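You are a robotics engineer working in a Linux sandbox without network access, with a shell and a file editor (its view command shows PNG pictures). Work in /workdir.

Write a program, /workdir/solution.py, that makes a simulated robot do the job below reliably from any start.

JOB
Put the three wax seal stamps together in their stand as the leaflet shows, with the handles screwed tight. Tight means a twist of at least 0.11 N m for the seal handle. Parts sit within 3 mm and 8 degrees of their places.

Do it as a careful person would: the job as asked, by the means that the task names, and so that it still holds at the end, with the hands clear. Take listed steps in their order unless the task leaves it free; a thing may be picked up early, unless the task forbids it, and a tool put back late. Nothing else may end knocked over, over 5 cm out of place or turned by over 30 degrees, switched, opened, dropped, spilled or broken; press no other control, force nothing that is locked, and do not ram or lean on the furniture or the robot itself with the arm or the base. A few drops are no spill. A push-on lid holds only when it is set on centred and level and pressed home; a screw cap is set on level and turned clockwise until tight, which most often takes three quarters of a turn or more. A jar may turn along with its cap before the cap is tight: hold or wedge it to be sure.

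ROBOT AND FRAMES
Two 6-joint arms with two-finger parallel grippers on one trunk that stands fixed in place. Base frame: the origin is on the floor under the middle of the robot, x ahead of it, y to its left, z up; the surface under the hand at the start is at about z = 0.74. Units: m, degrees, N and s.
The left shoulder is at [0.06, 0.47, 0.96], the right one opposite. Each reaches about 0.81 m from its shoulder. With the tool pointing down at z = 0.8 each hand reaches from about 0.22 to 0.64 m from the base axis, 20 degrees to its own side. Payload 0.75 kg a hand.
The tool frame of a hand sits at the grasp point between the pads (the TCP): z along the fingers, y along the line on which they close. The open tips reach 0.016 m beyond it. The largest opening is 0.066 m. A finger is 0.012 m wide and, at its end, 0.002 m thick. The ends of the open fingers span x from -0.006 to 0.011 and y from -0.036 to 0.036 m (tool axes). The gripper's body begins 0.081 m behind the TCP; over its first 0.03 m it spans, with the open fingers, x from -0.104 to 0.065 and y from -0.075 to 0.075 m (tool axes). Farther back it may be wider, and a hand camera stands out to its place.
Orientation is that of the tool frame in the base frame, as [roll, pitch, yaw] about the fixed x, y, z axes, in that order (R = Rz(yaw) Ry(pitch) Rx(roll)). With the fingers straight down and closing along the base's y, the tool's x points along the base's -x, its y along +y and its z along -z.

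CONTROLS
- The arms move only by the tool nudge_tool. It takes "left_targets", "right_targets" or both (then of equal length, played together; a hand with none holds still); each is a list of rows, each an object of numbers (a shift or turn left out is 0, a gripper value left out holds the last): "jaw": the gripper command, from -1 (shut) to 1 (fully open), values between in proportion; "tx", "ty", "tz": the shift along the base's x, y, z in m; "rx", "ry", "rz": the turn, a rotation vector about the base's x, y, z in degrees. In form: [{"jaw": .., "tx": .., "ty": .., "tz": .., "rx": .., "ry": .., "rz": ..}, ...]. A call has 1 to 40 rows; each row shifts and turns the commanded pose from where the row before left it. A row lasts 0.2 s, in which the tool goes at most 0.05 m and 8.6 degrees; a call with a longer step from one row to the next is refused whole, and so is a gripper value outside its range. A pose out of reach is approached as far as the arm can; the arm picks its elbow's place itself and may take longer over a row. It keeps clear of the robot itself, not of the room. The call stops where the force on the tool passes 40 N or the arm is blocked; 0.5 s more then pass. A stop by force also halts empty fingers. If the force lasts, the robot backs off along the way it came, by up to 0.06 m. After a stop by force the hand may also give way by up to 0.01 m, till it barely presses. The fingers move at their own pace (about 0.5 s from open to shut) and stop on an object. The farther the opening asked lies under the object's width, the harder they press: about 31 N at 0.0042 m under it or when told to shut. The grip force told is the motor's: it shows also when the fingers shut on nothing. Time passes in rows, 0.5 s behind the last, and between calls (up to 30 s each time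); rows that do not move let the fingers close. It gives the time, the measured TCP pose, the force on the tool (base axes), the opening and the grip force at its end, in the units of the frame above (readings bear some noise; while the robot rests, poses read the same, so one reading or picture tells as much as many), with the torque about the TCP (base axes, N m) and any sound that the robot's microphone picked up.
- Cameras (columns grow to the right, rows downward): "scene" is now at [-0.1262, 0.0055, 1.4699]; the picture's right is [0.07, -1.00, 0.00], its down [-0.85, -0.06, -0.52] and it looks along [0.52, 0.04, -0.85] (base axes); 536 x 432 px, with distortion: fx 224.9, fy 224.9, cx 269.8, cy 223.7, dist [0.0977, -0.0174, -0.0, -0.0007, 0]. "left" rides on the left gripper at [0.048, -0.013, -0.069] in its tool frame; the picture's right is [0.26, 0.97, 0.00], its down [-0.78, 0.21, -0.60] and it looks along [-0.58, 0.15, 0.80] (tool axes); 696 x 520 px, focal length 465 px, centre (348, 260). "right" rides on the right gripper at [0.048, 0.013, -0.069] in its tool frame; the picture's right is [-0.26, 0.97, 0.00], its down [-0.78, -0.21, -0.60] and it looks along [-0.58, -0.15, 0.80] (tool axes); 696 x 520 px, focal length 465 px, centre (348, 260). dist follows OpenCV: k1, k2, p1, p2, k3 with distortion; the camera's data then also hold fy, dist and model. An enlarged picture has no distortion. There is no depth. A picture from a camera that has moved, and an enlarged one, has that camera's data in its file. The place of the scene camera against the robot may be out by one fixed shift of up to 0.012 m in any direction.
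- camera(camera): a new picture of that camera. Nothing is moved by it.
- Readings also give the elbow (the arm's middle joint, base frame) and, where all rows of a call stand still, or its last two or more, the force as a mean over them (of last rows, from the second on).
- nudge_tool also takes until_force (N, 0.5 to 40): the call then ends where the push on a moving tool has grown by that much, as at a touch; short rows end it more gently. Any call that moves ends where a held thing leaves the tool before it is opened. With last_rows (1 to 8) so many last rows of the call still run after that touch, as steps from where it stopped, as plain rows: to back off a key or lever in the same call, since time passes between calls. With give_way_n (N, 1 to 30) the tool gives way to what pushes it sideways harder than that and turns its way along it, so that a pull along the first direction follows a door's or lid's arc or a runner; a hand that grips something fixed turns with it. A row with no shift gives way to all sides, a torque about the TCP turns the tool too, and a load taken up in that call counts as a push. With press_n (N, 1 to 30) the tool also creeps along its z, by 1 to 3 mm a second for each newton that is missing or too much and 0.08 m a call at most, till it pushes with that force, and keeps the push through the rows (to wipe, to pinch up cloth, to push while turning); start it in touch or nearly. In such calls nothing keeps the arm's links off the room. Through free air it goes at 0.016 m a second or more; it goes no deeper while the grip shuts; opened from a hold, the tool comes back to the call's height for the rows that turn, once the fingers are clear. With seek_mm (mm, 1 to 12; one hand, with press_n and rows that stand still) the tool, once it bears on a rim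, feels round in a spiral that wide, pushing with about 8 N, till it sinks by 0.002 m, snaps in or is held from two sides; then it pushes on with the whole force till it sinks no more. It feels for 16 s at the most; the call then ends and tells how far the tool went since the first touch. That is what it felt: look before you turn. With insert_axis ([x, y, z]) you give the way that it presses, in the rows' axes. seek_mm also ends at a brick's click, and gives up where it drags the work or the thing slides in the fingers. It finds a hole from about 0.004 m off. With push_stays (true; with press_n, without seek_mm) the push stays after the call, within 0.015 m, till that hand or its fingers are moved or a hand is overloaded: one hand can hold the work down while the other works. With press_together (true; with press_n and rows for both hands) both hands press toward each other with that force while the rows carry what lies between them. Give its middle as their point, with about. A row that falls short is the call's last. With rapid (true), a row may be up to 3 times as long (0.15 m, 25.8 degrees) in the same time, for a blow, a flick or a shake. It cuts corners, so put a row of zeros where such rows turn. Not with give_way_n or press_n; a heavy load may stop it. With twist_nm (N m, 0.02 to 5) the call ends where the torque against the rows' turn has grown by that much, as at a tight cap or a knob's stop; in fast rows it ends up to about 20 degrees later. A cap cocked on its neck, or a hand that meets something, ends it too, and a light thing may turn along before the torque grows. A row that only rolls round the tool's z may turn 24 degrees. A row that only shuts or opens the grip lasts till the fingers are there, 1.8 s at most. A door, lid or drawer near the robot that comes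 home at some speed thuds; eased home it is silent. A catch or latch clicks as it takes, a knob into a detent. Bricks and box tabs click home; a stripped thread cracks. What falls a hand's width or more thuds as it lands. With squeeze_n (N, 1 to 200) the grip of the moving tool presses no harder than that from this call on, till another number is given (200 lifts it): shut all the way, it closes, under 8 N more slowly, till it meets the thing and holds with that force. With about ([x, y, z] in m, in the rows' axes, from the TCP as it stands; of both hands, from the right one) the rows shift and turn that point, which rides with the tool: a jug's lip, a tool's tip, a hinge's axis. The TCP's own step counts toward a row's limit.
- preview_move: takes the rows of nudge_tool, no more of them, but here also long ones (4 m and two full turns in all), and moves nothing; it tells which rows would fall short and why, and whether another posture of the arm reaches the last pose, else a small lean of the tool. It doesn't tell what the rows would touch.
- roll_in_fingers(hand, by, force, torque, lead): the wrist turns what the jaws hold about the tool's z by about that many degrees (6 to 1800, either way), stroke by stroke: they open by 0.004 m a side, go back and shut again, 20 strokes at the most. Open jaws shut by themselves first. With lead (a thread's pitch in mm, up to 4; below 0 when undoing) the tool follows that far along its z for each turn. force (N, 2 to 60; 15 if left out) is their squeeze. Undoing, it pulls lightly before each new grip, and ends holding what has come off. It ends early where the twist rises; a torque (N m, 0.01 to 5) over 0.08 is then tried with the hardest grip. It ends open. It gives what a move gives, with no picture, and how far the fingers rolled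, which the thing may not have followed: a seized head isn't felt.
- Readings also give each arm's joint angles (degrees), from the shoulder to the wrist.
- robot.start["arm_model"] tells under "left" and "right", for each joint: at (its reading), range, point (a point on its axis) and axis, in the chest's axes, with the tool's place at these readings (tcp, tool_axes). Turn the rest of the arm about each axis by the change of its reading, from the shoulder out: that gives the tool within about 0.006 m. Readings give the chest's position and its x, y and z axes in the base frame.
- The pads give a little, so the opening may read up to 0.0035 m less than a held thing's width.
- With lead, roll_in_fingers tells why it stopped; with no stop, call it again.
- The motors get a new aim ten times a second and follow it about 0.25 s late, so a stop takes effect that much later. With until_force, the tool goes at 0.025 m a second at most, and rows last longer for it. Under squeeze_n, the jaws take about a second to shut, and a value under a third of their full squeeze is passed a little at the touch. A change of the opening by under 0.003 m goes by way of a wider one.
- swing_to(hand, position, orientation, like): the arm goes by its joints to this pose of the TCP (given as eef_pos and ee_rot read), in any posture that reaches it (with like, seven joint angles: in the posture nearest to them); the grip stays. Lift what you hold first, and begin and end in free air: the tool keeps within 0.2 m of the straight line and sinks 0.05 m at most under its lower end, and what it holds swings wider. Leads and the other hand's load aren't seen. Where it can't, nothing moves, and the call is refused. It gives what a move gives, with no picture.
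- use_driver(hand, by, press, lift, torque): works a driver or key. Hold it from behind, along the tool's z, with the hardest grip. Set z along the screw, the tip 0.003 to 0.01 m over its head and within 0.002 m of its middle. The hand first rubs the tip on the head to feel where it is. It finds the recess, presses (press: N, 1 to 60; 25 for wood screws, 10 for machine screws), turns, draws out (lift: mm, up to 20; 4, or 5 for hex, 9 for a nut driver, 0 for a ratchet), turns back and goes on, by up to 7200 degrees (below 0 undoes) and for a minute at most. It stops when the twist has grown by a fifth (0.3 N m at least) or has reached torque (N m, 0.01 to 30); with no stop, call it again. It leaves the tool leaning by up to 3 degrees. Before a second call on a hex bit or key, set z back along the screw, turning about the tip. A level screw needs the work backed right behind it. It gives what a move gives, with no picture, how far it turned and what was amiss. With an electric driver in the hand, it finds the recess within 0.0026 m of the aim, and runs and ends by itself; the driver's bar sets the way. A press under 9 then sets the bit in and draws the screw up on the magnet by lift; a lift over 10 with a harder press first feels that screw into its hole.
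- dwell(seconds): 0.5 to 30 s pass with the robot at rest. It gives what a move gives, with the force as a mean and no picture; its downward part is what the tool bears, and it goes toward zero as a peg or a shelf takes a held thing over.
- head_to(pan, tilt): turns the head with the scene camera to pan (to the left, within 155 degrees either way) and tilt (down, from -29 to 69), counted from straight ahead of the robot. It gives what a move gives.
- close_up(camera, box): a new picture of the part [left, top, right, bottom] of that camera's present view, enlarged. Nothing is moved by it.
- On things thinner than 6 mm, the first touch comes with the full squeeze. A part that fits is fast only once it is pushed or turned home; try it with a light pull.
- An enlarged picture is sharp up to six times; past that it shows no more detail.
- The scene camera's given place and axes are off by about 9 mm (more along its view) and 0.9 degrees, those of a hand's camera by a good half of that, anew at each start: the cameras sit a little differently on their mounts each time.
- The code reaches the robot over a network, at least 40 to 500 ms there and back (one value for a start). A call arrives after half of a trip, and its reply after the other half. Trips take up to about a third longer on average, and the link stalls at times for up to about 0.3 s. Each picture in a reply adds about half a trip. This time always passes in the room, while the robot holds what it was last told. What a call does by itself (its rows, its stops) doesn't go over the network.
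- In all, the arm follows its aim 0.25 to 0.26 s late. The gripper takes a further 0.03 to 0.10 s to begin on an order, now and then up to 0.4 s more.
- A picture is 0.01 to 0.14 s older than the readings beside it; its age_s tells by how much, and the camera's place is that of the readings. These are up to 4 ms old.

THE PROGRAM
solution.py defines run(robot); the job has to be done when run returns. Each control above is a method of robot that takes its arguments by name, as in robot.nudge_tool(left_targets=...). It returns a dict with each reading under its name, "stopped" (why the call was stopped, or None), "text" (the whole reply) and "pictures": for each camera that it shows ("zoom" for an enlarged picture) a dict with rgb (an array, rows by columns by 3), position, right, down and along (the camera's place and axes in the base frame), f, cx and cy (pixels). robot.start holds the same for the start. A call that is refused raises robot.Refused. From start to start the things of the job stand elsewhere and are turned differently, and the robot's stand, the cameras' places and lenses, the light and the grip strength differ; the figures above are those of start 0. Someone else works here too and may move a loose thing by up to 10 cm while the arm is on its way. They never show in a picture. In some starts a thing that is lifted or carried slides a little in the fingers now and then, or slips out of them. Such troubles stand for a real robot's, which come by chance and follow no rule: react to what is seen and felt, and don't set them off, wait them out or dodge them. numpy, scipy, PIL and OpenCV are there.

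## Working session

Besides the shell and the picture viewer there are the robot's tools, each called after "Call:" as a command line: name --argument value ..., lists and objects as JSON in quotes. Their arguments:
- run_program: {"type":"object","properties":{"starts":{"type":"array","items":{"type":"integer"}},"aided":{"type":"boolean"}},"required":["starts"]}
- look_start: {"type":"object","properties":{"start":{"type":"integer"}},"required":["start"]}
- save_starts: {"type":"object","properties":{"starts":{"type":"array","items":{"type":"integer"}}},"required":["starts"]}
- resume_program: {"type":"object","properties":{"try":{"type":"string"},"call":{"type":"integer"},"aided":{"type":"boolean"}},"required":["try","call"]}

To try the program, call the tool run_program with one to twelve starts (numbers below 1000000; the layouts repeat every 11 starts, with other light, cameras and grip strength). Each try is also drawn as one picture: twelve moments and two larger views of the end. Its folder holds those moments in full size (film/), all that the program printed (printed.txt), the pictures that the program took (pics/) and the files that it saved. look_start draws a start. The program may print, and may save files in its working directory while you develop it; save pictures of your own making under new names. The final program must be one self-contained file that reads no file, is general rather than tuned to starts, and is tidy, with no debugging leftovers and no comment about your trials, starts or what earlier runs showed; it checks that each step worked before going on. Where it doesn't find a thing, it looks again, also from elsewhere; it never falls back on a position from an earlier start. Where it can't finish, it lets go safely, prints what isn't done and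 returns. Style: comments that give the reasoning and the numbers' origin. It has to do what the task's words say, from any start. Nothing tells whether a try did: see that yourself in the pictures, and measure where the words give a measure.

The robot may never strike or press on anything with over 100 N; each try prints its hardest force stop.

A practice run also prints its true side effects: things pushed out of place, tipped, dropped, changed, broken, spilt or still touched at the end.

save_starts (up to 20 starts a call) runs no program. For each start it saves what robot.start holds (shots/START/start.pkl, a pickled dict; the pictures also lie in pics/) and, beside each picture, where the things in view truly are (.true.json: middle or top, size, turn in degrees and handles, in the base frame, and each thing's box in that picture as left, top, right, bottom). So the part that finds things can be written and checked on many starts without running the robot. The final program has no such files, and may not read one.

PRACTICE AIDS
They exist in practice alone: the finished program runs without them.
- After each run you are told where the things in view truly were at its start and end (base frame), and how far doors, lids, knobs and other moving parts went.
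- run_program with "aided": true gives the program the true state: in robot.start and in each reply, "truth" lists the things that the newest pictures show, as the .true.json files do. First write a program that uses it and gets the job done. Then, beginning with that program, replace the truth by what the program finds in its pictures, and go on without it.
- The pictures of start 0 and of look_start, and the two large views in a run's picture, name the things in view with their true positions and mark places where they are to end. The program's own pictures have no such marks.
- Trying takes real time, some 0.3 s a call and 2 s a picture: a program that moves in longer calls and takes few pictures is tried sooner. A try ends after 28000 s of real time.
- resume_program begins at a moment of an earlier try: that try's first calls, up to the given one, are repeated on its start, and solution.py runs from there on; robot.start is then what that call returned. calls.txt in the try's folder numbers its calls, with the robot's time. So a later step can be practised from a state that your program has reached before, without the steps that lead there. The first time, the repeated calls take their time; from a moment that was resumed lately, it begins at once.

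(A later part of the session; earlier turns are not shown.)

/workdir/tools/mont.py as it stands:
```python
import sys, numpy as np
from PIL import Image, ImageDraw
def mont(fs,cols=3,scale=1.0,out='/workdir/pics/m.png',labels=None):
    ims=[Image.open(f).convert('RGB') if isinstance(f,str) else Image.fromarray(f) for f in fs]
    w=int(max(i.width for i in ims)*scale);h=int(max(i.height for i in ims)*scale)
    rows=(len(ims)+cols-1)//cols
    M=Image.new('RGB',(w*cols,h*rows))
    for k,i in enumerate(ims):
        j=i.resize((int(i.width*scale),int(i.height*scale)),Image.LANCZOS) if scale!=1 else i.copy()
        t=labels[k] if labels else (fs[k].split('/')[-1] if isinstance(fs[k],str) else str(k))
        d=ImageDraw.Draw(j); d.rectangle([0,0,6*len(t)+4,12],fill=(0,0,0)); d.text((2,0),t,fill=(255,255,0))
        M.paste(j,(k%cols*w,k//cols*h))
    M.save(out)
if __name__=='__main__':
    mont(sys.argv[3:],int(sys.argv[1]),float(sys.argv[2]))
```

```bash
cd /workdir; cat src/a_geom.py src/b_view.py
```

```text
import itertools

import cv2
import numpy as np
from scipy.spatial.transform import Rotation

MM = 0.001
DEG = np.pi / 180
UP = np.array([0.0, 0.0, 1.0])


# ---------------------------------------------------------------- poses (4x4 matrices)

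def rot(vector):
    """Rotation matrix of a rotation vector (radians)."""
    return cv2.Rodrigues(np.asarray(vector, float))[0]


def rotvec(R):
    return Rotation.from_matrix(R[:3, :3]).as_rotvec()


def rx(a):
    c, s = np.cos(a), np.sin(a)
    return np.array([[1, 0, 0], [0, c, -s], [0, s, c]])


def ry(a):
    c, s = np.cos(a), np.sin(a)
    return np.array([[c, 0, s], [0, 1, 0], [-s, 0, c]])


def rz(a):
    c, s = np.cos(a), np.sin(a)
    return np.array([[c, -s, 0], [s, c, 0], [0, 0, 1]])


def pose(R=np.eye(3), p=(0, 0, 0)):
    T = np.eye(4)
    T[:3, :3], T[:3, 3] = R, p
    return T


def inv(T):
    return pose(T[:3, :3].T, -T[:3, :3].T @ T[:3, 3])


def apply(T, points):
    return np.asarray(points) @ T[:3, :3].T + T[:3, 3]


def shifted(T, d):
    return pose(T[:3, :3], T[:3, 3] + d)


def nudged(T, d):
    """T shifted by d[:3] and turned about its own origin by d[3:], both in the outer frame."""
    return pose(rot(d[3:]) @ T[:3, :3], T[:3, 3] + d[:3])


def change(T, T0):
    """The d for which nudged(T0, d) is T."""
    return np.r_[T[:3, 3] - T0[:3, 3], rotvec(T[:3, :3] @ T0[:3, :3].T)]


def wrap(a, period=2 * np.pi):
    return (a + period / 2) % period - period / 2


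def unit(v):
    return v / (np.linalg.norm(v, axis=-1, keepdims=True) + 1e-12)


def norm(v):
    return float(np.linalg.norm(v))


def heading(v):
    return float(np.arctan2(v[1], v[0]))


def lean_of(T):
    """Angle between a pose's z axis and the vertical."""
    return float(np.arccos(np.clip(T[2, 2], -1, 1)))


# ---------------------------------------------------------------- shapes

def circle(radius, n=32):
    a = 2 * np.pi * np.arange(n) / n
    return radius * np.c_[np.cos(a), np.sin(a)]


def rectangle(length, width):
    return np.array([[1, -1], [1, 1], [-1, 1], [-1, -1]]) * [length / 2, width / 2]


def ring(polygon, z):
    return np.c_[polygon, np.full(len(polygon), z)]


class Shape:
    """A body made of convex blocks, with lines drawn on them; it tells which edges an eye sees."""

    def __init__(self):
        self.points = np.zeros((0, 3))
        self.planes = np.zeros((0, 4))      # outward normal and offset of each face
        self.edges = np.zeros((0, 4), int)  # two points, two faces
        self.crease = np.zeros(0, bool)     # seen also where it isn't on the outline
        self.owner = np.zeros(0, int)       # the block that an edge belongs to
        self.mouth = np.zeros(0, int)       # the opening that it is seen through, or -1
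        self.blocks, self.mouths = [], []

    def _add(self, points, edges, crease, mouth=-1):
        edges = np.array(edges) + [len(self.points), len(self.points), 0, 0]
        self.points = np.vstack([self.points, points])
        self.edges = np.vstack([self.edges, edges])
        self.crease = np.r_[self.crease, crease].astype(bool)
        self.owner = np.r_[self.owner, np.full(len(edges), len(self.blocks) - 1)]
        self.mouth = np.r_[self.mouth, np.full(len(edges), mouth)]

    def block(self, rings, creases=True):
        """Adds the convex skin over rings of equally many points, given counter-clockwise from below up."""
        rings = np.array(rings)
        m, n = rings.shape[:2]
        after = np.roll(rings, -1, axis=1)
        normals = unit(np.cross(after[1:] - rings[:-1], rings[1:] - after[:-1])).reshape(-1, 3)
        ends = [sign * unit(np.cross(rings[k], after[k]).sum(0)) for k, sign in ((0, -1), (-1, 1))]
        normals = np.vstack([normals, ends])
        offsets = np.sum(normals * np.vstack([rings[:-1].reshape(-1, 3), rings[0, 0], rings[-1, 0]]), 1)
        first, bottom, top = len(self.planes), (m - 1) * n, (m - 1) * n + 1
        edges = []
        for k, i in itertools.product(range(m), range(n)):
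            edges.append((k * n + i, k * n + (i + 1) % n,
                          (k - 1) * n + i if k else bottom, k * n + i if k < m - 1 else top))
            if k < m - 1:
                edges.append((k * n + i, (k + 1) * n + i, k * n + (i - 1) % n, k * n + i))
        edges = np.array(edges)
        sharp = np.sum(normals[edges[:, 2]] * normals[edges[:, 3]], 1) < np.cos(40 * DEG)
        self.planes = np.vstack([self.planes, np.c_[normals, offsets]])
        self.blocks.append((slice(first, len(self.planes)), slice(len(self.points), len(self.points) + m * n)))
        self._add(rings.reshape(-1, 3), edges + [0, 0, first, first], sharp & creases)
        return self

    def turned(self, profile, creases=True):
        """Adds a round block from (radius, height) pairs in mm."""
        return self.block([ring(circle(r * MM), z * MM) for r, z in profile], creases)

    def mark(self, loop, normal, through=None):
        """Draws a closed line on the last block's face with that normal, or sunk behind the opening `through`."""
        faces = self.blocks[-1][0]
        face = faces.start + int(np.argmax(self.planes[faces, :3] @ normal))
        n = len(loop)
        if through is not None:
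            self.mouths.append(through)
        self._add(loop, [(i, (i + 1) % n, face, face) for i in range(n)], np.ones(n),
                  -1 if through is None else len(self.mouths) - 1)
        return self

    def hides(self, points, eye, owner=None):
        """Which of the points lie behind a block, other than their own, as seen from the eye."""
        hidden = np.zeros(len(points), bool)
        for k, (faces, _) in enumerate(self.blocks):
            normals, offsets = self.planes[faces, :3], self.planes[faces, 3]
            here = points @ normals.T - offsets + 0.05 * MM
            there = normals @ eye - offsets
            cross = here / np.where(np.abs(here - there) < 1e-12, 1e-12, here - there)
            enter = np.where(here > 0, np.where(there > 0, 2.0, cross), 0.0).max(1)
            leave = np.where((here <= 0) & (there > 0), cross, 1.0).min(1)
            hidden |= (enter < leave) & (True if owner is None else owner != k)
        return hidden

    def seen_edges(self, eye, step):
        """Points about every `step` along the edges in sight: edge numbers and fractions along them."""
        front = self.planes[:, :3] @ eye > self.planes[:, 3]
        a, b = front[self.edges[:, 2]], front[self.edges[:, 3]]
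        ids = np.flatnonzero((a != b) | (a & self.crease))
        start, end = self.points[self.edges[ids, 0]], self.points[self.edges[ids, 1]]
        length = np.linalg.norm(np.cross(end - start, unit(start - eye)), axis=1) + 1e-9
        total = np.cumsum(length)
        s = np.arange(step / 2, total[-1], step)
        k = np.searchsorted(total, s)
        ids, along = ids[k], 1 - (total[k] - s) / length[k]
        points = start[k] + along[:, None] * (end[k] - start[k])
        keep = ~self.hides(points, eye, self.owner[ids])
        for number, mouth in enumerate(self.mouths):
            i = np.flatnonzero(self.mouth[ids] == number)
            t = (mouth[0, 2] - points[i, 2]) / (eye[2] - points[i, 2])
            at = (points[i] + t[:, None] * (eye - points[i]))[:, None, :2] - mouth[:, :2]
            side = (np.roll(mouth, -1, 0) - mouth)[:, :2]
            keep[i] &= (side[:, 0] * at[..., 1] - side[:, 1] * at[..., 0] > 0).all(1)
        return ids[keep], along[keep]

    def on_edges(self, ids, along):
        """The points and directions that seen_edges names."""
        start, end = self.points[self.edges[ids, 0]], self.points[self.edges[ids, 1]]
        return start + along[:, None] * (end - start), unit(end - start)


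# ---------------------------------------------------------------- fitting shapes to pictures

class View:
    """One picture with its colour gradients. Poses that it is given are in the camera's frame."""

    def __init__(self, picture):
        self.rgb = np.ascontiguousarray(picture["rgb"][..., :3])
        self.height, self.width = self.rgb.shape[:2]
        self.f = picture["f"]
        self.centre = np.array([picture["cx"], picture["cy"]]) - 0.5   # to array indices
        axes = np.array([picture["right"], picture["down"], picture["along"]]).T
        self.told = pose(Rotation.from_matrix(axes).as_matrix(), picture["position"])
        # Logarithms make an edge on the dark stand count like one on the bright board. The two
        # colour channels are blind to shadows, so they weigh more.
        r, g, b = np.moveaxis(np.log(self.rgb.astype(np.float32) + 24), 2, 0)
        self.tone = np.dstack([cv2.GaussianBlur((r + 2 * g + b) / 4, (0, 0), 1.0),
                               cv2.GaussianBlur(1.5 * (r - g), (0, 0), 1.4),
                               cv2.GaussianBlur(1.2 * ((r + g) / 2 - b), (0, 0), 1.4)])
        self.gx = cv2.Scharr(self.tone, -1, 1, 0) / 32
        self.gy = cv2.Scharr(self.tone, -1, 0, 1) / 32
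        # An edge has to stand out from the grain, which the median gradient measures.
        grain = np.median(np.sqrt((self.gx[::4, ::4] ** 2 + self.gy[::4, ::4] ** 2).sum(2)))
        self.faint = max(0.008, 2.0 * float(grain))
        self.free = np.ones((self.height, self.width), np.uint8)
        self.free[:2] = self.free[-2:] = self.free[:, :2] = self.free[:, -2:] = 0
        self._maps = {}

    def project(self, points):
        return self.centre + self.f * points[..., :2] / np.maximum(points[..., 2:], 1e-3)

    def ray(self, pixel):
        return unit(np.r_[(np.asarray(pixel) - self.centre) / self.f, 1])

    def silhouette(self, shape, T, grow=0):
        mask = np.zeros((self.height, self.width), np.uint8)
        for _, points in shape.blocks:
            points = apply(T, shape.points[points])
            if points[:, 2].min() > 2 * MM:
                hull = cv2.convexHull(np.clip(self.project(points), -3e4, 3e4).astype(np.float32))
                cv2.fillConvexPoly(mask, np.round(hull * 4).astype(np.int32), 1, shift=2)
        if grow:
            kernel = cv2.getStructuringElement(cv2.MORPH_ELLIPSE, (2 * abs(grow) + 1,) * 2)
            mask = (cv2.dilate if grow > 0 else cv2.erode)(mask, kernel)
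        return mask > 0

    def is_free(self, pixels):
        u, v = np.round(pixels).astype(int).T
        inside = (u >= 0) & (u < self.width) & (v >= 0) & (v < self.height)
        return inside & (self.free[v.clip(0, self.height - 1), u.clip(0, self.width - 1)] > 0)

    def outline(self, shape, T, others=(), spacing=3.0, clip=True):
        """The shape's edges in sight: points in space, pixels, and the edges' normals in the picture."""
        eye = inv(T)[:3, 3]
        ids, along = shape.seen_edges(eye, spacing * max(norm(eye), 0.08) / self.f)
        points, tangents = shape.on_edges(ids, along)
        points, tangents = apply(T, points), tangents @ T[:3, :3].T
        pixels = self.project(points)
        keep = np.flatnonzero((points[:, 2] > 0.015) & (self.is_free(pixels) if clip else True))
        for other, where in others:
            back = inv(where)
            keep = keep[~other.hides(apply(back, points[keep]), back[:3, 3])]
        points, pixels = points[keep], pixels[keep]
        way = unit(self.project(points + 1e-4 * tangents[keep]) - pixels)
        self.sampled = ids[keep], along[keep]
        return points, pixels, np.c_[way[:, 1], -way[:, 0]]

    def find_edges(self, pixels, normals, reach):
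        """Along each normal: the offsets tried, and the strength (0 to 1) of the edges found at them."""
        s = np.arange(-np.ceil(reach) - 1, np.ceil(reach) + 1.1, 0.5 if reach < 6 else 1.0)
        at = (pixels[:, None] + s[:, None] * normals[:, None]).astype(np.float32)
        gx, gy = (cv2.remap(g, at, None, cv2.INTER_LINEAR) for g in (self.gx, self.gy))
        nx, ny = normals[:, 0, None, None], normals[:, 1, None, None]
        across = np.linalg.norm(nx * gx + ny * gy, axis=2)
        clean = np.maximum(across - 1.5 * np.linalg.norm(ny * gx - nx * gy, axis=2), 0)[:, 1:-1]
        before, here, after = across[:, :-2], across[:, 1:-1], across[:, 2:]
        peak = (here > before) & (here >= after) & (cv2.remap(self.free, at, None, cv2.INTER_NEAREST)[:, 1:-1] > 0)
        bend = np.minimum(before - 2 * here + after, -1e-9)
        offsets = s[1:-1] + (s[1] - s[0]) * np.clip(0.5 * (before - after) / bend, -0.5, 0.5)
        return offsets, np.where(peak, clean ** 2 / (clean ** 2 + self.faint ** 2) * (1 + clean / (clean + 0.05)) / 2, 0)

    def match(self, pixels, normals, reach):
        """For each point the offset of its likeliest edge, and a weight that fades with that offset."""
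        offsets, strength = self.find_edges(pixels, normals, 2 * reach)
        worth = strength * np.exp(-0.5 * (offsets / reach) ** 2)
        best = np.arange(len(pixels)), worth.argmax(1)
        return offsets[best], worth[best]

    def jacobian(self, points, normals, origin):
        """Pixels that edge points move along their normals, by shift and by turn about the origin."""
        z = points[:, 2:]
        by_shift = self.f / z * np.c_[normals, -np.sum(normals * points[:, :2], 1, keepdims=True) / z]
        return np.c_[by_shift, np.cross(points - origin, by_shift)]

    def edge_maps(self, blur):
        """For twelve directions, how well each pixel passes for an edge with that normal."""
        if blur not in self._maps:
            xx, xy, yy = (self.gx ** 2).sum(2), (self.gx * self.gy).sum(2), (self.gy ** 2).sum(2)
            kernel = cv2.getStructuringElement(cv2.MORPH_ELLIPSE, (2 * blur + 1,) * 2)
            maps = []
            for a in np.arange(12) * np.pi / 12:
                across = np.maximum(np.cos(a) ** 2 * xx + np.sin(2 * a) * xy + np.sin(a) ** 2 * yy, 0)
                clean = np.maximum(np.sqrt(across) - 1.5 * np.sqrt(np.maximum(xx + yy - across, 0)), 0)
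                clean = (clean ** 2 / (clean ** 2 + (1.5 * self.faint) ** 2)).astype(np.float32)
                wide = (cv2.dilate(clean, kernel) + cv2.GaussianBlur(clean, (0, 0), 0.7)) / 2
                maps.append(np.where(self.free > 0, 255 * wide, UNSEEN).astype(np.uint8))
            self._maps[blur] = np.pad(maps, ((0, 0), (PAD, PAD), (PAD, PAD)), constant_values=UNSEEN)
        return self._maps[blur]

    def slide(self, shape, T, reach, others=(), blur=2, most=160):
        """Slides the shape's outline over the picture by up to `reach` pixels: best score, and its pose."""
        points, pixels, normals = self.outline(shape, T, others, clip=False)
        reach = int(min(reach, PAD // 2))
        near = (np.abs(pixels - [self.width / 2, self.height / 2])
                < np.array([self.width, self.height]) / 2 + reach - 2).all(1)
        if near.sum() < 8:
            return 0.0, T
        take = np.flatnonzero(near)
        take = take[np.linspace(0, len(take) - 1, min(most, len(take))).astype(int)]
        maps = self.edge_maps(blur)
        bins = np.round(np.arctan2(normals[take, 1], normals[take, 0]) * 12 / np.pi).astype(int) % 12
        total = np.zeros((2 * reach + 1,) * 2, np.float32)
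        for k, (u, v) in zip(bins, np.round(pixels[take]).astype(int) + PAD - reach):
            total += maps[k, v:v + 2 * reach + 1, u:u + 2 * reach + 1]
        _, score, _, best = cv2.minMaxLoc(total)
        middle = pixels[take].mean(0)
        swing = rot(np.cross(self.ray(middle), self.ray(middle + best - reach)))
        return score / 255 / len(take), pose(swing) @ T


UNSEEN = 40   # of 255, what a hidden stretch of outline scores: about as much as chance gives one in sight
PAD = 240


class Fit:
    """A shape's pose as fitted to edges, with what the edges tell of it and how many were found."""

    def __init__(self, T, information, support, count):
        self.T, self.information, self.support, self.count = T, information, support, count


def fit_pose(sights, T, prior, reaches=(6, 4, 3, 2, 1.5, 1.2, 1.2), others=(), expected=None):
    """Pulls shapes that share one pose onto the edges of views from one place; `sights` pairs them.

    `prior` is the information (6x6) that holds the pose near `expected`; `reaches` are in pixels.
    """
    expected = T if expected is None else expected
    information, support, count = np.zeros((6, 6)), 0.0, 0
    for reach in reaches:
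        rows = []
        for view, shape in sights:
            points, pixels, normals = view.outline(shape, T, others)
            if len(points) >= 8:
                offsets, weights = view.match(pixels, normals, reach)
                # Neighbouring points err alike, and bevels blur an edge by about 0.1 mm: a point
                # is worth much less than its own sharpness suggests.
                error = np.hypot(0.35, 0.1 * MM * view.f / points[:, 2]) * 4 * max(1, reach / 2)
                rows.append(np.c_[view.jacobian(points, normals, T[:3, 3]), offsets, weights, error])
        if not rows:
            return Fit(T, np.zeros((6, 6)), 0.0, 0)
        rows = np.vstack(rows)
        J, offsets, weights, error = rows[:, :6], rows[:, 6], rows[:, 7], rows[:, 8]
        step = np.zeros(6)
        for _ in range(3):
            w = weights / error ** 2 / (1 + ((offsets - J @ step) / (0.6 * reach)) ** 2)
            information = J.T @ (w[:, None] * J)
            step = np.linalg.solve(information + prior, J.T @ (w * offsets) - prior @ change(T, expected))
        T = nudged(T, step)
        support, count = float(np.mean(weights)), len(weights)
    return Fit(T, information, support, count)


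def spread(shift, turn):
    """Information of a pose known to within that shift and turn."""
    return np.diag(1 / np.r_[np.broadcast_to(shift, 3), np.broadcast_to(turn, 3)] ** 2)
```

```bash
cd /workdir; cat exp/base.py exp/e4.py tools/dev.py tools/geo.py tools/g4.py
```

```text
import numpy as np, pickle
from scipy.spatial.transform import Rotation as Rot
LOG=[]
def RR(e): return Rot.from_euler('xyz',e,degrees=True).as_matrix()
DOWN=np.diag([-1.,1,-1])
def Rz(a): return Rot.from_euler('z',a,degrees=True).as_matrix()
def Ry(a): return Rot.from_euler('y',a,degrees=True).as_matrix()
def Rx(a): return Rot.from_euler('x',a,degrees=True).as_matrix()
def rv(R): return Rot.from_matrix(R).as_rotvec(degrees=True)
def ex(w): return Rot.from_rotvec(w,degrees=True).as_matrix()
SH={'left':np.array([.06,.47,.96]),'right':np.array([.06,-.47,.96])}
L1,L2,L3=np.hypot(.3,.06),.3,.1997
A0=np.degrees(np.arctan2(.06,.3))
def fk(h,q):
    # q: azimuth, shoulder, elbow, roll, pitch, roll
    R=Rz(q[0]); E=SH[h]+R@Ry(q[1]+A0)@[0,0,L1]
    R=R@Ry(q[1]+q[2]); W=E+R@[0,0,L2]
    R=R@Rz(q[3])@Ry(q[4])@Rz(q[5])
    return W+R@[0,0,L3],R
def ik(h,p,R):
    W=p-L3*R[:,2]-SH[h]; az=np.degrees(np.arctan2(W[1],W[0])); d=np.linalg.norm(W)
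    if d>=L1+L2: return None
    pol=np.degrees(np.arctan2(np.hypot(*W[:2]),W[2]))
    a=np.degrees(np.arccos((L1**2+d*d-L2**2)/(2*L1*d))); b=np.degrees(np.arccos((L2**2+d*d-L1**2)/(2*L2*d)))
    q1=pol-a-A0; q2=pol+b-q1
    M=(Rz(az)@Ry(q1+q2)).T@R
    return np.array([az,q1,q2,*Rot.from_matrix(M).as_euler('ZYZ',degrees=True)])
def lean(az,t): return Rz(az)@Ry(-t)@DOWN
def radial(h,p): return np.degrees(np.arctan2(p[1]-SH[h][1],p[0]-SH[h][0]))
class B:
    def __init__(s,robot):
        s.robot=robot; s.r=robot.start; s.cmd={h:s.pose(h) for h in SH}
        LOG.append(('start',{},robot.start,dict(s.cmd),''))
        s.tag=''
    def call(s,name,**k):
        r=getattr(s.robot,name)(**k)
        if 'left_eef_pos' in r: s.r=r
        if r.get('stopped'):
            print('STOP',r['stopped'])
            if 'commanded pose is now' in r['stopped']: s.cmd={h:s.pose(h) for h in SH}
        LOG.append((name,k,r,dict(s.cmd),s.tag)); return r
    def pose(s,h): return np.array(s.r[h+'_eef_pos']),RR(s.r[h+'_ee_rot'])
    def shift(s,h,d,w=(0,0,0),n=None,hold=0,**k):
        d=np.array(d,float);w=np.array(w,float)
        n=n or int(max(np.linalg.norm(d)/0.03,np.linalg.norm(w)/7))+1
        row=dict(zip(('tx','ty','tz','rx','ry','rz'),map(float,np.r_[d,w]/n)))
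        p,R=s.cmd[h]; s.cmd[h]=(p+d,ex(w)@R)
        return s.call('nudge_tool',**{h+'_targets':[row]*n+[{}]*hold},**k)
    def goto(s,h,p,R,**k):
        q,Q=s.cmd[h]
        return s.shift(h,np.array(p)-q,rv(R@Q.T),**k)
    def jaw(s,h,j,**k): return s.call('nudge_tool',**{h+'_targets':[{'jaw':j}]},**k)
    def zoom(s,cam,p,X,w):
        d=np.array(X)-p['position']; z=d@p['along']; u,v=p['cx']+p['f']*(d@p['right'])/z, p['cy']+p['f']*(d@p['down'])/z
        H,W=p['rgb'].shape[:2]; hh=w*H/W
        l=int(np.clip(u-w,0,W-2*w)); t=int(np.clip(v-hh,0,H-2*hh))
        return s.call('close_up',camera=cam,box=[l,t,int(l+2*w),int(t+2*hh)])
def run(robot):
    try: main(B(robot))
    finally: pickle.dump(LOG,open('log.pkl','wb'))
def main(b):
    b.call('head_to',pan=0,tilt=48)
    b.goto('right',[0.30,-0.40,0.98],DOWN,hold=3)
    b.goto('left',[0.30,0.40,0.98],DOWN,hold=3)
    T={}
    b.tag='scene'
    r=b.call('camera',camera='scene'); p=r['pictures']['scene']
    for t in r['truth']: T.setdefault(t['name'],[]).append(np.array(t['centre']))
    S=np.array([0.54,-0.03 if abs(T['square seal die'][0][0]-.652)<.01 else 0.02,0.76])
    for h,sg in (('left',1),('right',-1)):
        b.tag='stand'
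        b.goto(h,[0.38,sg*0.2,0.95],DOWN)
        for dx,dy,z,az,t in ((-.12,.08,.93,0,0),(-.10,.10,.88,-25,0),(-.07,.14,.87,-60,0),(-.09,.05,.86,-40,20),(-.05,.05,.85,-10,30),(-.05,.08,.85,-75,25),(-.04,.04,.84,-45,35),(-.03,.09,.84,-40,15),(-.06,.0,.85,-45,40),(-.02,.06,.845,-80,45),(-.06,.03,.85,-10,45)):
            p=np.array([S[0]+dx,S[1]+sg*dy,z]); R=lean(sg*az,t)
            if np.linalg.norm(p-L3*R[:,2]-SH[h])>0.592: print('skip',h,dx,dy); continue
            b.goto(h,p,R,hold=4); b.call('camera',camera=h)
        b.goto(h,[0.38,sg*0.2,0.95],DOWN)
        b.tag='part'
        for name,Xs in T.items():
            for X in Xs:
                if 'stand' in name or 'board' in name or 'leaflet' in name or X[1]*sg<0 or np.linalg.norm((X-SH[h])[:2])>0.56: continue
                az=radial(h,X)
                for da,t,back in ((0,0,0.06),(30,30,0.05)):
                    R=lean(az+da*sg,t); p=X+[0,0,0.02]-back*R[:,2]; p[2]=max(p[2],0.83)
                    if da==0: b.goto(h,np.r_[p[:2],0.92],R)
                    b.goto(h,p,R,hold=4)
                    b.tag='part '+name+' '+str(X.tolist())
                    pic=b.call('camera',camera=h)['pictures'][h]
                    b.zoom(h,pic,X,190 if 'handle' in name else 130)
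                b.goto(h,np.r_[p[:2],0.93],lean(az,0))
        b.goto(h,[0.30,sg*0.40,0.98],DOWN)
import sys, glob, pickle, json
sys.path.insert(0,'/workdir/tools')
from mont import mont
import numpy as np
np.set_printoptions(suppress=True,linewidth=200,precision=2)
for _f in sorted(glob.glob('/workdir/src/*.py')): exec(compile(open(_f).read(),_f,'exec'))
def draw(view,items,gamma=0.7,scale=1,crop=None):
    im=(255*(view.rgb/255.)**gamma).astype(np.uint8)
    if scale!=1: im=cv2.resize(im,None,fx=scale,fy=scale,interpolation=cv2.INTER_CUBIC)
    cols=[(0,255,0),(255,0,255),(0,200,255),(255,0,0),(0,0,255)]
    allp=[]
    for k,(sh,T) in enumerate(items):
        _,px,_=view.outline(sh,T,[o for j,o in enumerate(items) if j!=k],spacing=4/scale)
        allp.append(px)
        for u,v in ((px+.5)*scale-.5).round().astype(int): im[max(v,0):v+1,max(u,0):u+2]=cols[k%5]
    if crop and len(allp[0]):
        c=((allp[0].min(0)+allp[0].max(0))/2*scale).astype(int)
        im=cv2.getRectSubPix(im,(crop,crop),(float(c[0]),float(c[1])))
    return im
def loadpic(path):
    from PIL import Image
    p=json.load(open(path.replace('.png','.json'))); p['rgb']=np.array(Image.open(path).convert('RGB')); return p
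from dev import *
def hexagon(af): return circle(af/np.sqrt(3),6)
def grow(poly,d):
    side=unit(np.roll(poly,-1,0)-poly); n=np.c_[side[:,1],-side[:,0]]; m=np.roll(n,1,0)
    return poly+d*(n+m)/(1+np.sum(n*m,1))[:,None]
PS=dict(L=196,W=64,H=22,pitch=60,sq=25,hx=27,ol=35,ow=20,lead=1.5,leadz=2,depth=7,labw=84,lab0=4,lab1=18,px=0)
def stand(P):
    P={k:v*MM for k,v in P.items()}
    s=Shape().block([ring(rectangle(P['W'],P['L']),z) for z in (0,P['H'])])
    for poly,y in ((rectangle(P['sq'],P['sq']),P['pitch']),(hexagon(P['hx'])@rz(np.pi/2)[:2,:2].T,0),(rectangle(P['ow'],P['ol']),-P['pitch'])):
        poly=poly+[P['px'],y]; m=ring(grow(poly,P['lead']),P['H']); t=ring(poly,P['H']-P['leadz'])
        s.mark(m,UP); s.mark(t,UP,m); s.mark(ring(poly,P['H']-P['depth']),UP,t)
    x=-P['W']/2-.0002; w=P['labw']/2
    s.mark(np.array([[x,w,P['lab0']],[x,-w,P['lab0']],[x,-w,P['lab1']],[x,w,P['lab1']]]),np.array([-1,0,0]))
    return s
def board(): return Shape().block([ring(rectangle(.2,.53),z) for z in (0,.009)])
def mask_dark(v):
    g=cv2.GaussianBlur(v.rgb.astype(np.float32),(0,0),2)
    m=((g.max(2)<75)&(g[...,0]<g[...,2]*1.25+3)).astype(np.uint8)
    m=cv2.morphologyEx(m,cv2.MORPH_OPEN,np.ones((7,7)))
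    v.free[cv2.dilate(m,np.ones((11,11)))>0]=0
def coarse(v,sh,T,reach=70,rots=(-4,-2,0,2,4),scales=(0.93,1,1.07)):
    best=(0,T)
    for a in rots:
        for s in scales:
            T1=pose(rz(a*DEG))@T; T1[2,3]*=s
            best=max(best,v.slide(sh,T1,reach,blur=3),key=lambda x:x[0])
    return best
def shapefit(obs,make,P,free,iters=4,reach=2.5,prior=spread(.02,.1),sig=3.):
    # obs: list of [views,T,keys,(expected)]
    P=dict(P); P0=dict(P)
    for it in range(iters):
        H=np.eye(len(free))/sig**2; g=-np.array([P[k]-P0[k] for k in free])/sig**2
        cache={}
        def mk(k,key):
            if (k,key) not in cache:
                Q=dict(P)
                if k: Q[k]+=.01
                cache[k,key]=make(Q,key)
            return cache[k,key]
        for o in obs:
            vs,T,keys=o[:3]; E=o[3] if len(o)>3 else T
            if not isinstance(vs,list): vs=[vs];keys=[keys]
            f=fit_pose([(v,mk(None,key)) for v,key in zip(vs,keys)],T,prior,reaches=(reach*1.5,reach,reach),expected=E); T=o[1]=f.T
            HH=0;gg=0
            for v,key in zip(vs,keys):
                pts,px,n=v.outline(mk(None,key),T); ids,al=v.sampled
                if len(pts)<8: continue
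                off,w=v.match(px,n,reach); J=v.jacobian(pts,n,T[:3,3])
                Js=[np.sum((v.project(apply(T,mk(k,key).on_edges(ids,al)[0]))-px)*n,1)/.01 for k in free]
                A=np.c_[J,np.array(Js).T]; w=w/(np.hypot(.35,.1*MM*v.f/pts[:,2])*4)**2
                HH=HH+A.T@(w[:,None]*A); gg=gg+A.T@(w*off)
            if np.isscalar(HH): continue
            K=HH[6:,:6]@np.linalg.inv(HH[:6,:6]+prior)
            H+=HH[6:,6:]-K@HH[:6,6:]; g+=gg[6:]-K@(gg[:6]-prior@change(T,E))
        d=np.linalg.solve(H,g)
        for k,x in zip(free,d): P[k]+=x
    print({k:(round(float(P[k]),2),round(float(s),2)) for k,s in zip(free,np.sqrt(np.diag(np.linalg.inv(H))))})
    return P
def toolpose(r,h): return pose(Rotation.from_euler('xyz',r[h+'_ee_rot'],degrees=True).as_matrix(),r[h+'_eef_pos'])
PD=dict(sq=24,hx=26,ol=34,ow=19,h=12,br=8.5,bh=18,sr=3.5,top=42,cr=2.5,ch=1.5)
def die(P,kind):
    poly={'square':rectangle(P['sq'],P['sq']),'hexagonal':hexagon(P['hx']),'oblong':rectangle(P['ol'],P['ow'])}[kind]*MM
    s=Shape().block([ring(poly,z*MM) for z in (0,P['h'])])
    s.turned([(P['br'],P['h']),(P['br'],P['bh'])])
    s.turned([(P['sr'],P['bh']),(P['sr'],P['top']-P['ch']),(P['cr'],P['top'])])
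    return s
PC=dict(r=9,h=13,hole=4.3)
def collar(P,kind=None):
    s=Shape().turned([(P['r'],0),(P['r'],P['h'])])
    s.mark(ring(circle(P['hole']*MM),P['h']*MM),UP).mark(ring(circle(P['hole']*MM),0),-UP)
    return s
PH=dict(r0=8.5,r1=8.5,z1=14,r2=8,z2=20,r3=12.5,z3=40,r4=13.7,z4=58,r5=12.8,r6=10,r7=5)
def handle(P,kind=None):
    s=Shape().turned([(P['r0'],0),(P['r1'],P['z1']),(P['r2'],P['z2'])])
    s.turned([(P['r2'],P['z2']),(P['r3'],P['z3']),(P['r4'],P['z4']),(P['r5'],65),(P['r6'],69.5),(P['r7'],72)],creases=False)
    return s
def partobs(word,runs=('008_start7','008_start12','008_start9')):
    for run in runs:
        L=pickle.load(open(f'/workdir/runs/{run}/log.pkl','rb'))
        for i,(name,k,r,cmd,tag) in enumerate(L):
            if name=='close_up' and word in tag:
                X=np.array(eval(tag[tag.index('['):]))
                t=[t for t in L[i-1][2]['truth'] if norm(np.array(t['centre'])-X)<.004]
                if t: yield run,r['pictures']['zoom'],t[0]
from geo import *
PF=dict(zt=17,xa=-2.5,xb=8,y0=-0.3,t=0.7,xc=-16,xd=16,y1=2.5,T=18.5)
def fingers(P,w):
    s=Shape()
    for sg in (1,-1):
        rs=[]
        for z,q in ((-25,[(P['xd'],P['y1']),(P['xd'],P['T']),(P['xc'],P['T']),(P['xc'],P['y1'])]),(P['zt'],[(P['xb'],P['y0']),(P['xb'],P['y0']+P['t']),(P['xa'],P['y0']+P['t']),(P['xa'],P['y0'])])):
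            q=np.array(q)*MM; q[:,1]=sg*(q[:,1]+w/2); rs.append(ring(q[::sg],z*MM))
        s.block(rs)
    keep=~(np.abs(s.points[s.edges[:,:2],2]+.025)<1e-6).all(1)
    s.edges,s.crease,s.owner,s.mouth=s.edges[keep],s.crease[keep],s.owner[keep],s.mouth[keep]
    return s
if __name__=='__main__':
    obs=[]
    for run in ('005_start0','005_start6','006_start7','006_start17'):
        L=pickle.load(open(f'/workdir/runs/{run}/log.pkl','rb'))
        for h in ('left','right'):
            rs=[(r,L[i-1][2]) for i,(n,k,r,c,t) in enumerate(L) if t=='fingers' and n=='camera' and k['camera']==h][:3]
            vs=[View(r['pictures'][h]) for r,_ in rs]; E=inv(vs[0].told)@toolpose(rs[0][1],h)
            obs.append([vs,E,[q[h+'_gripper_width'] for _,q in rs],E])
    print(obs[0][2], inv(obs[0][3]).round(4).tolist())
    for s in (1,2,3,4,5,8,9,10,11,12,13,14,15,16,18,19):
        st=pickle.load(open(f'/workdir/shots/{s}/start.pkl','rb'))
        for h in ('left','right'):
            v=View(st['pictures'][h]); E=inv(v.told)@toolpose(st,h); obs.append([[v],E,[st[h+'_gripper_width']],E])
    prior=spread(.004,.5*DEG)
    for o in obs:
        v=o[0][0]; sh=fingers(PF,o[2][0]); best=(0,None)
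        for sc in (-.008,-.004,0,.004,.008):
            best=max(best,v.slide(sh,shifted(o[3],[0,0,sc]),70,blur=6),key=lambda x:x[0])
        o[1]=pose(o[3][:3,:3],best[1][:3,3]); v._maps={}
    P=PF
    for reach in (16,8,4,2): P=shapefit(obs,fingers,P,[k for k in P],3,reach,prior,sig=5)
    d=np.array([change(inv(o[1]),inv(o[3])) for o in obs]); print('mount mean',d.mean(0)*[1e3,1e3,1e3,57,57,57],'sd',d.std(0)*[1e3,1e3,1e3,57,57,57])
    print((d*[1e3,1e3,1e3,57,57,57]).round(1)[:24].T)
    mont([draw(v,[(fingers(P,w),obs[k][1])],.45) for k in (4,1) for v,w in list(zip(obs[k][0],obs[k][2]))],3,.9)
```

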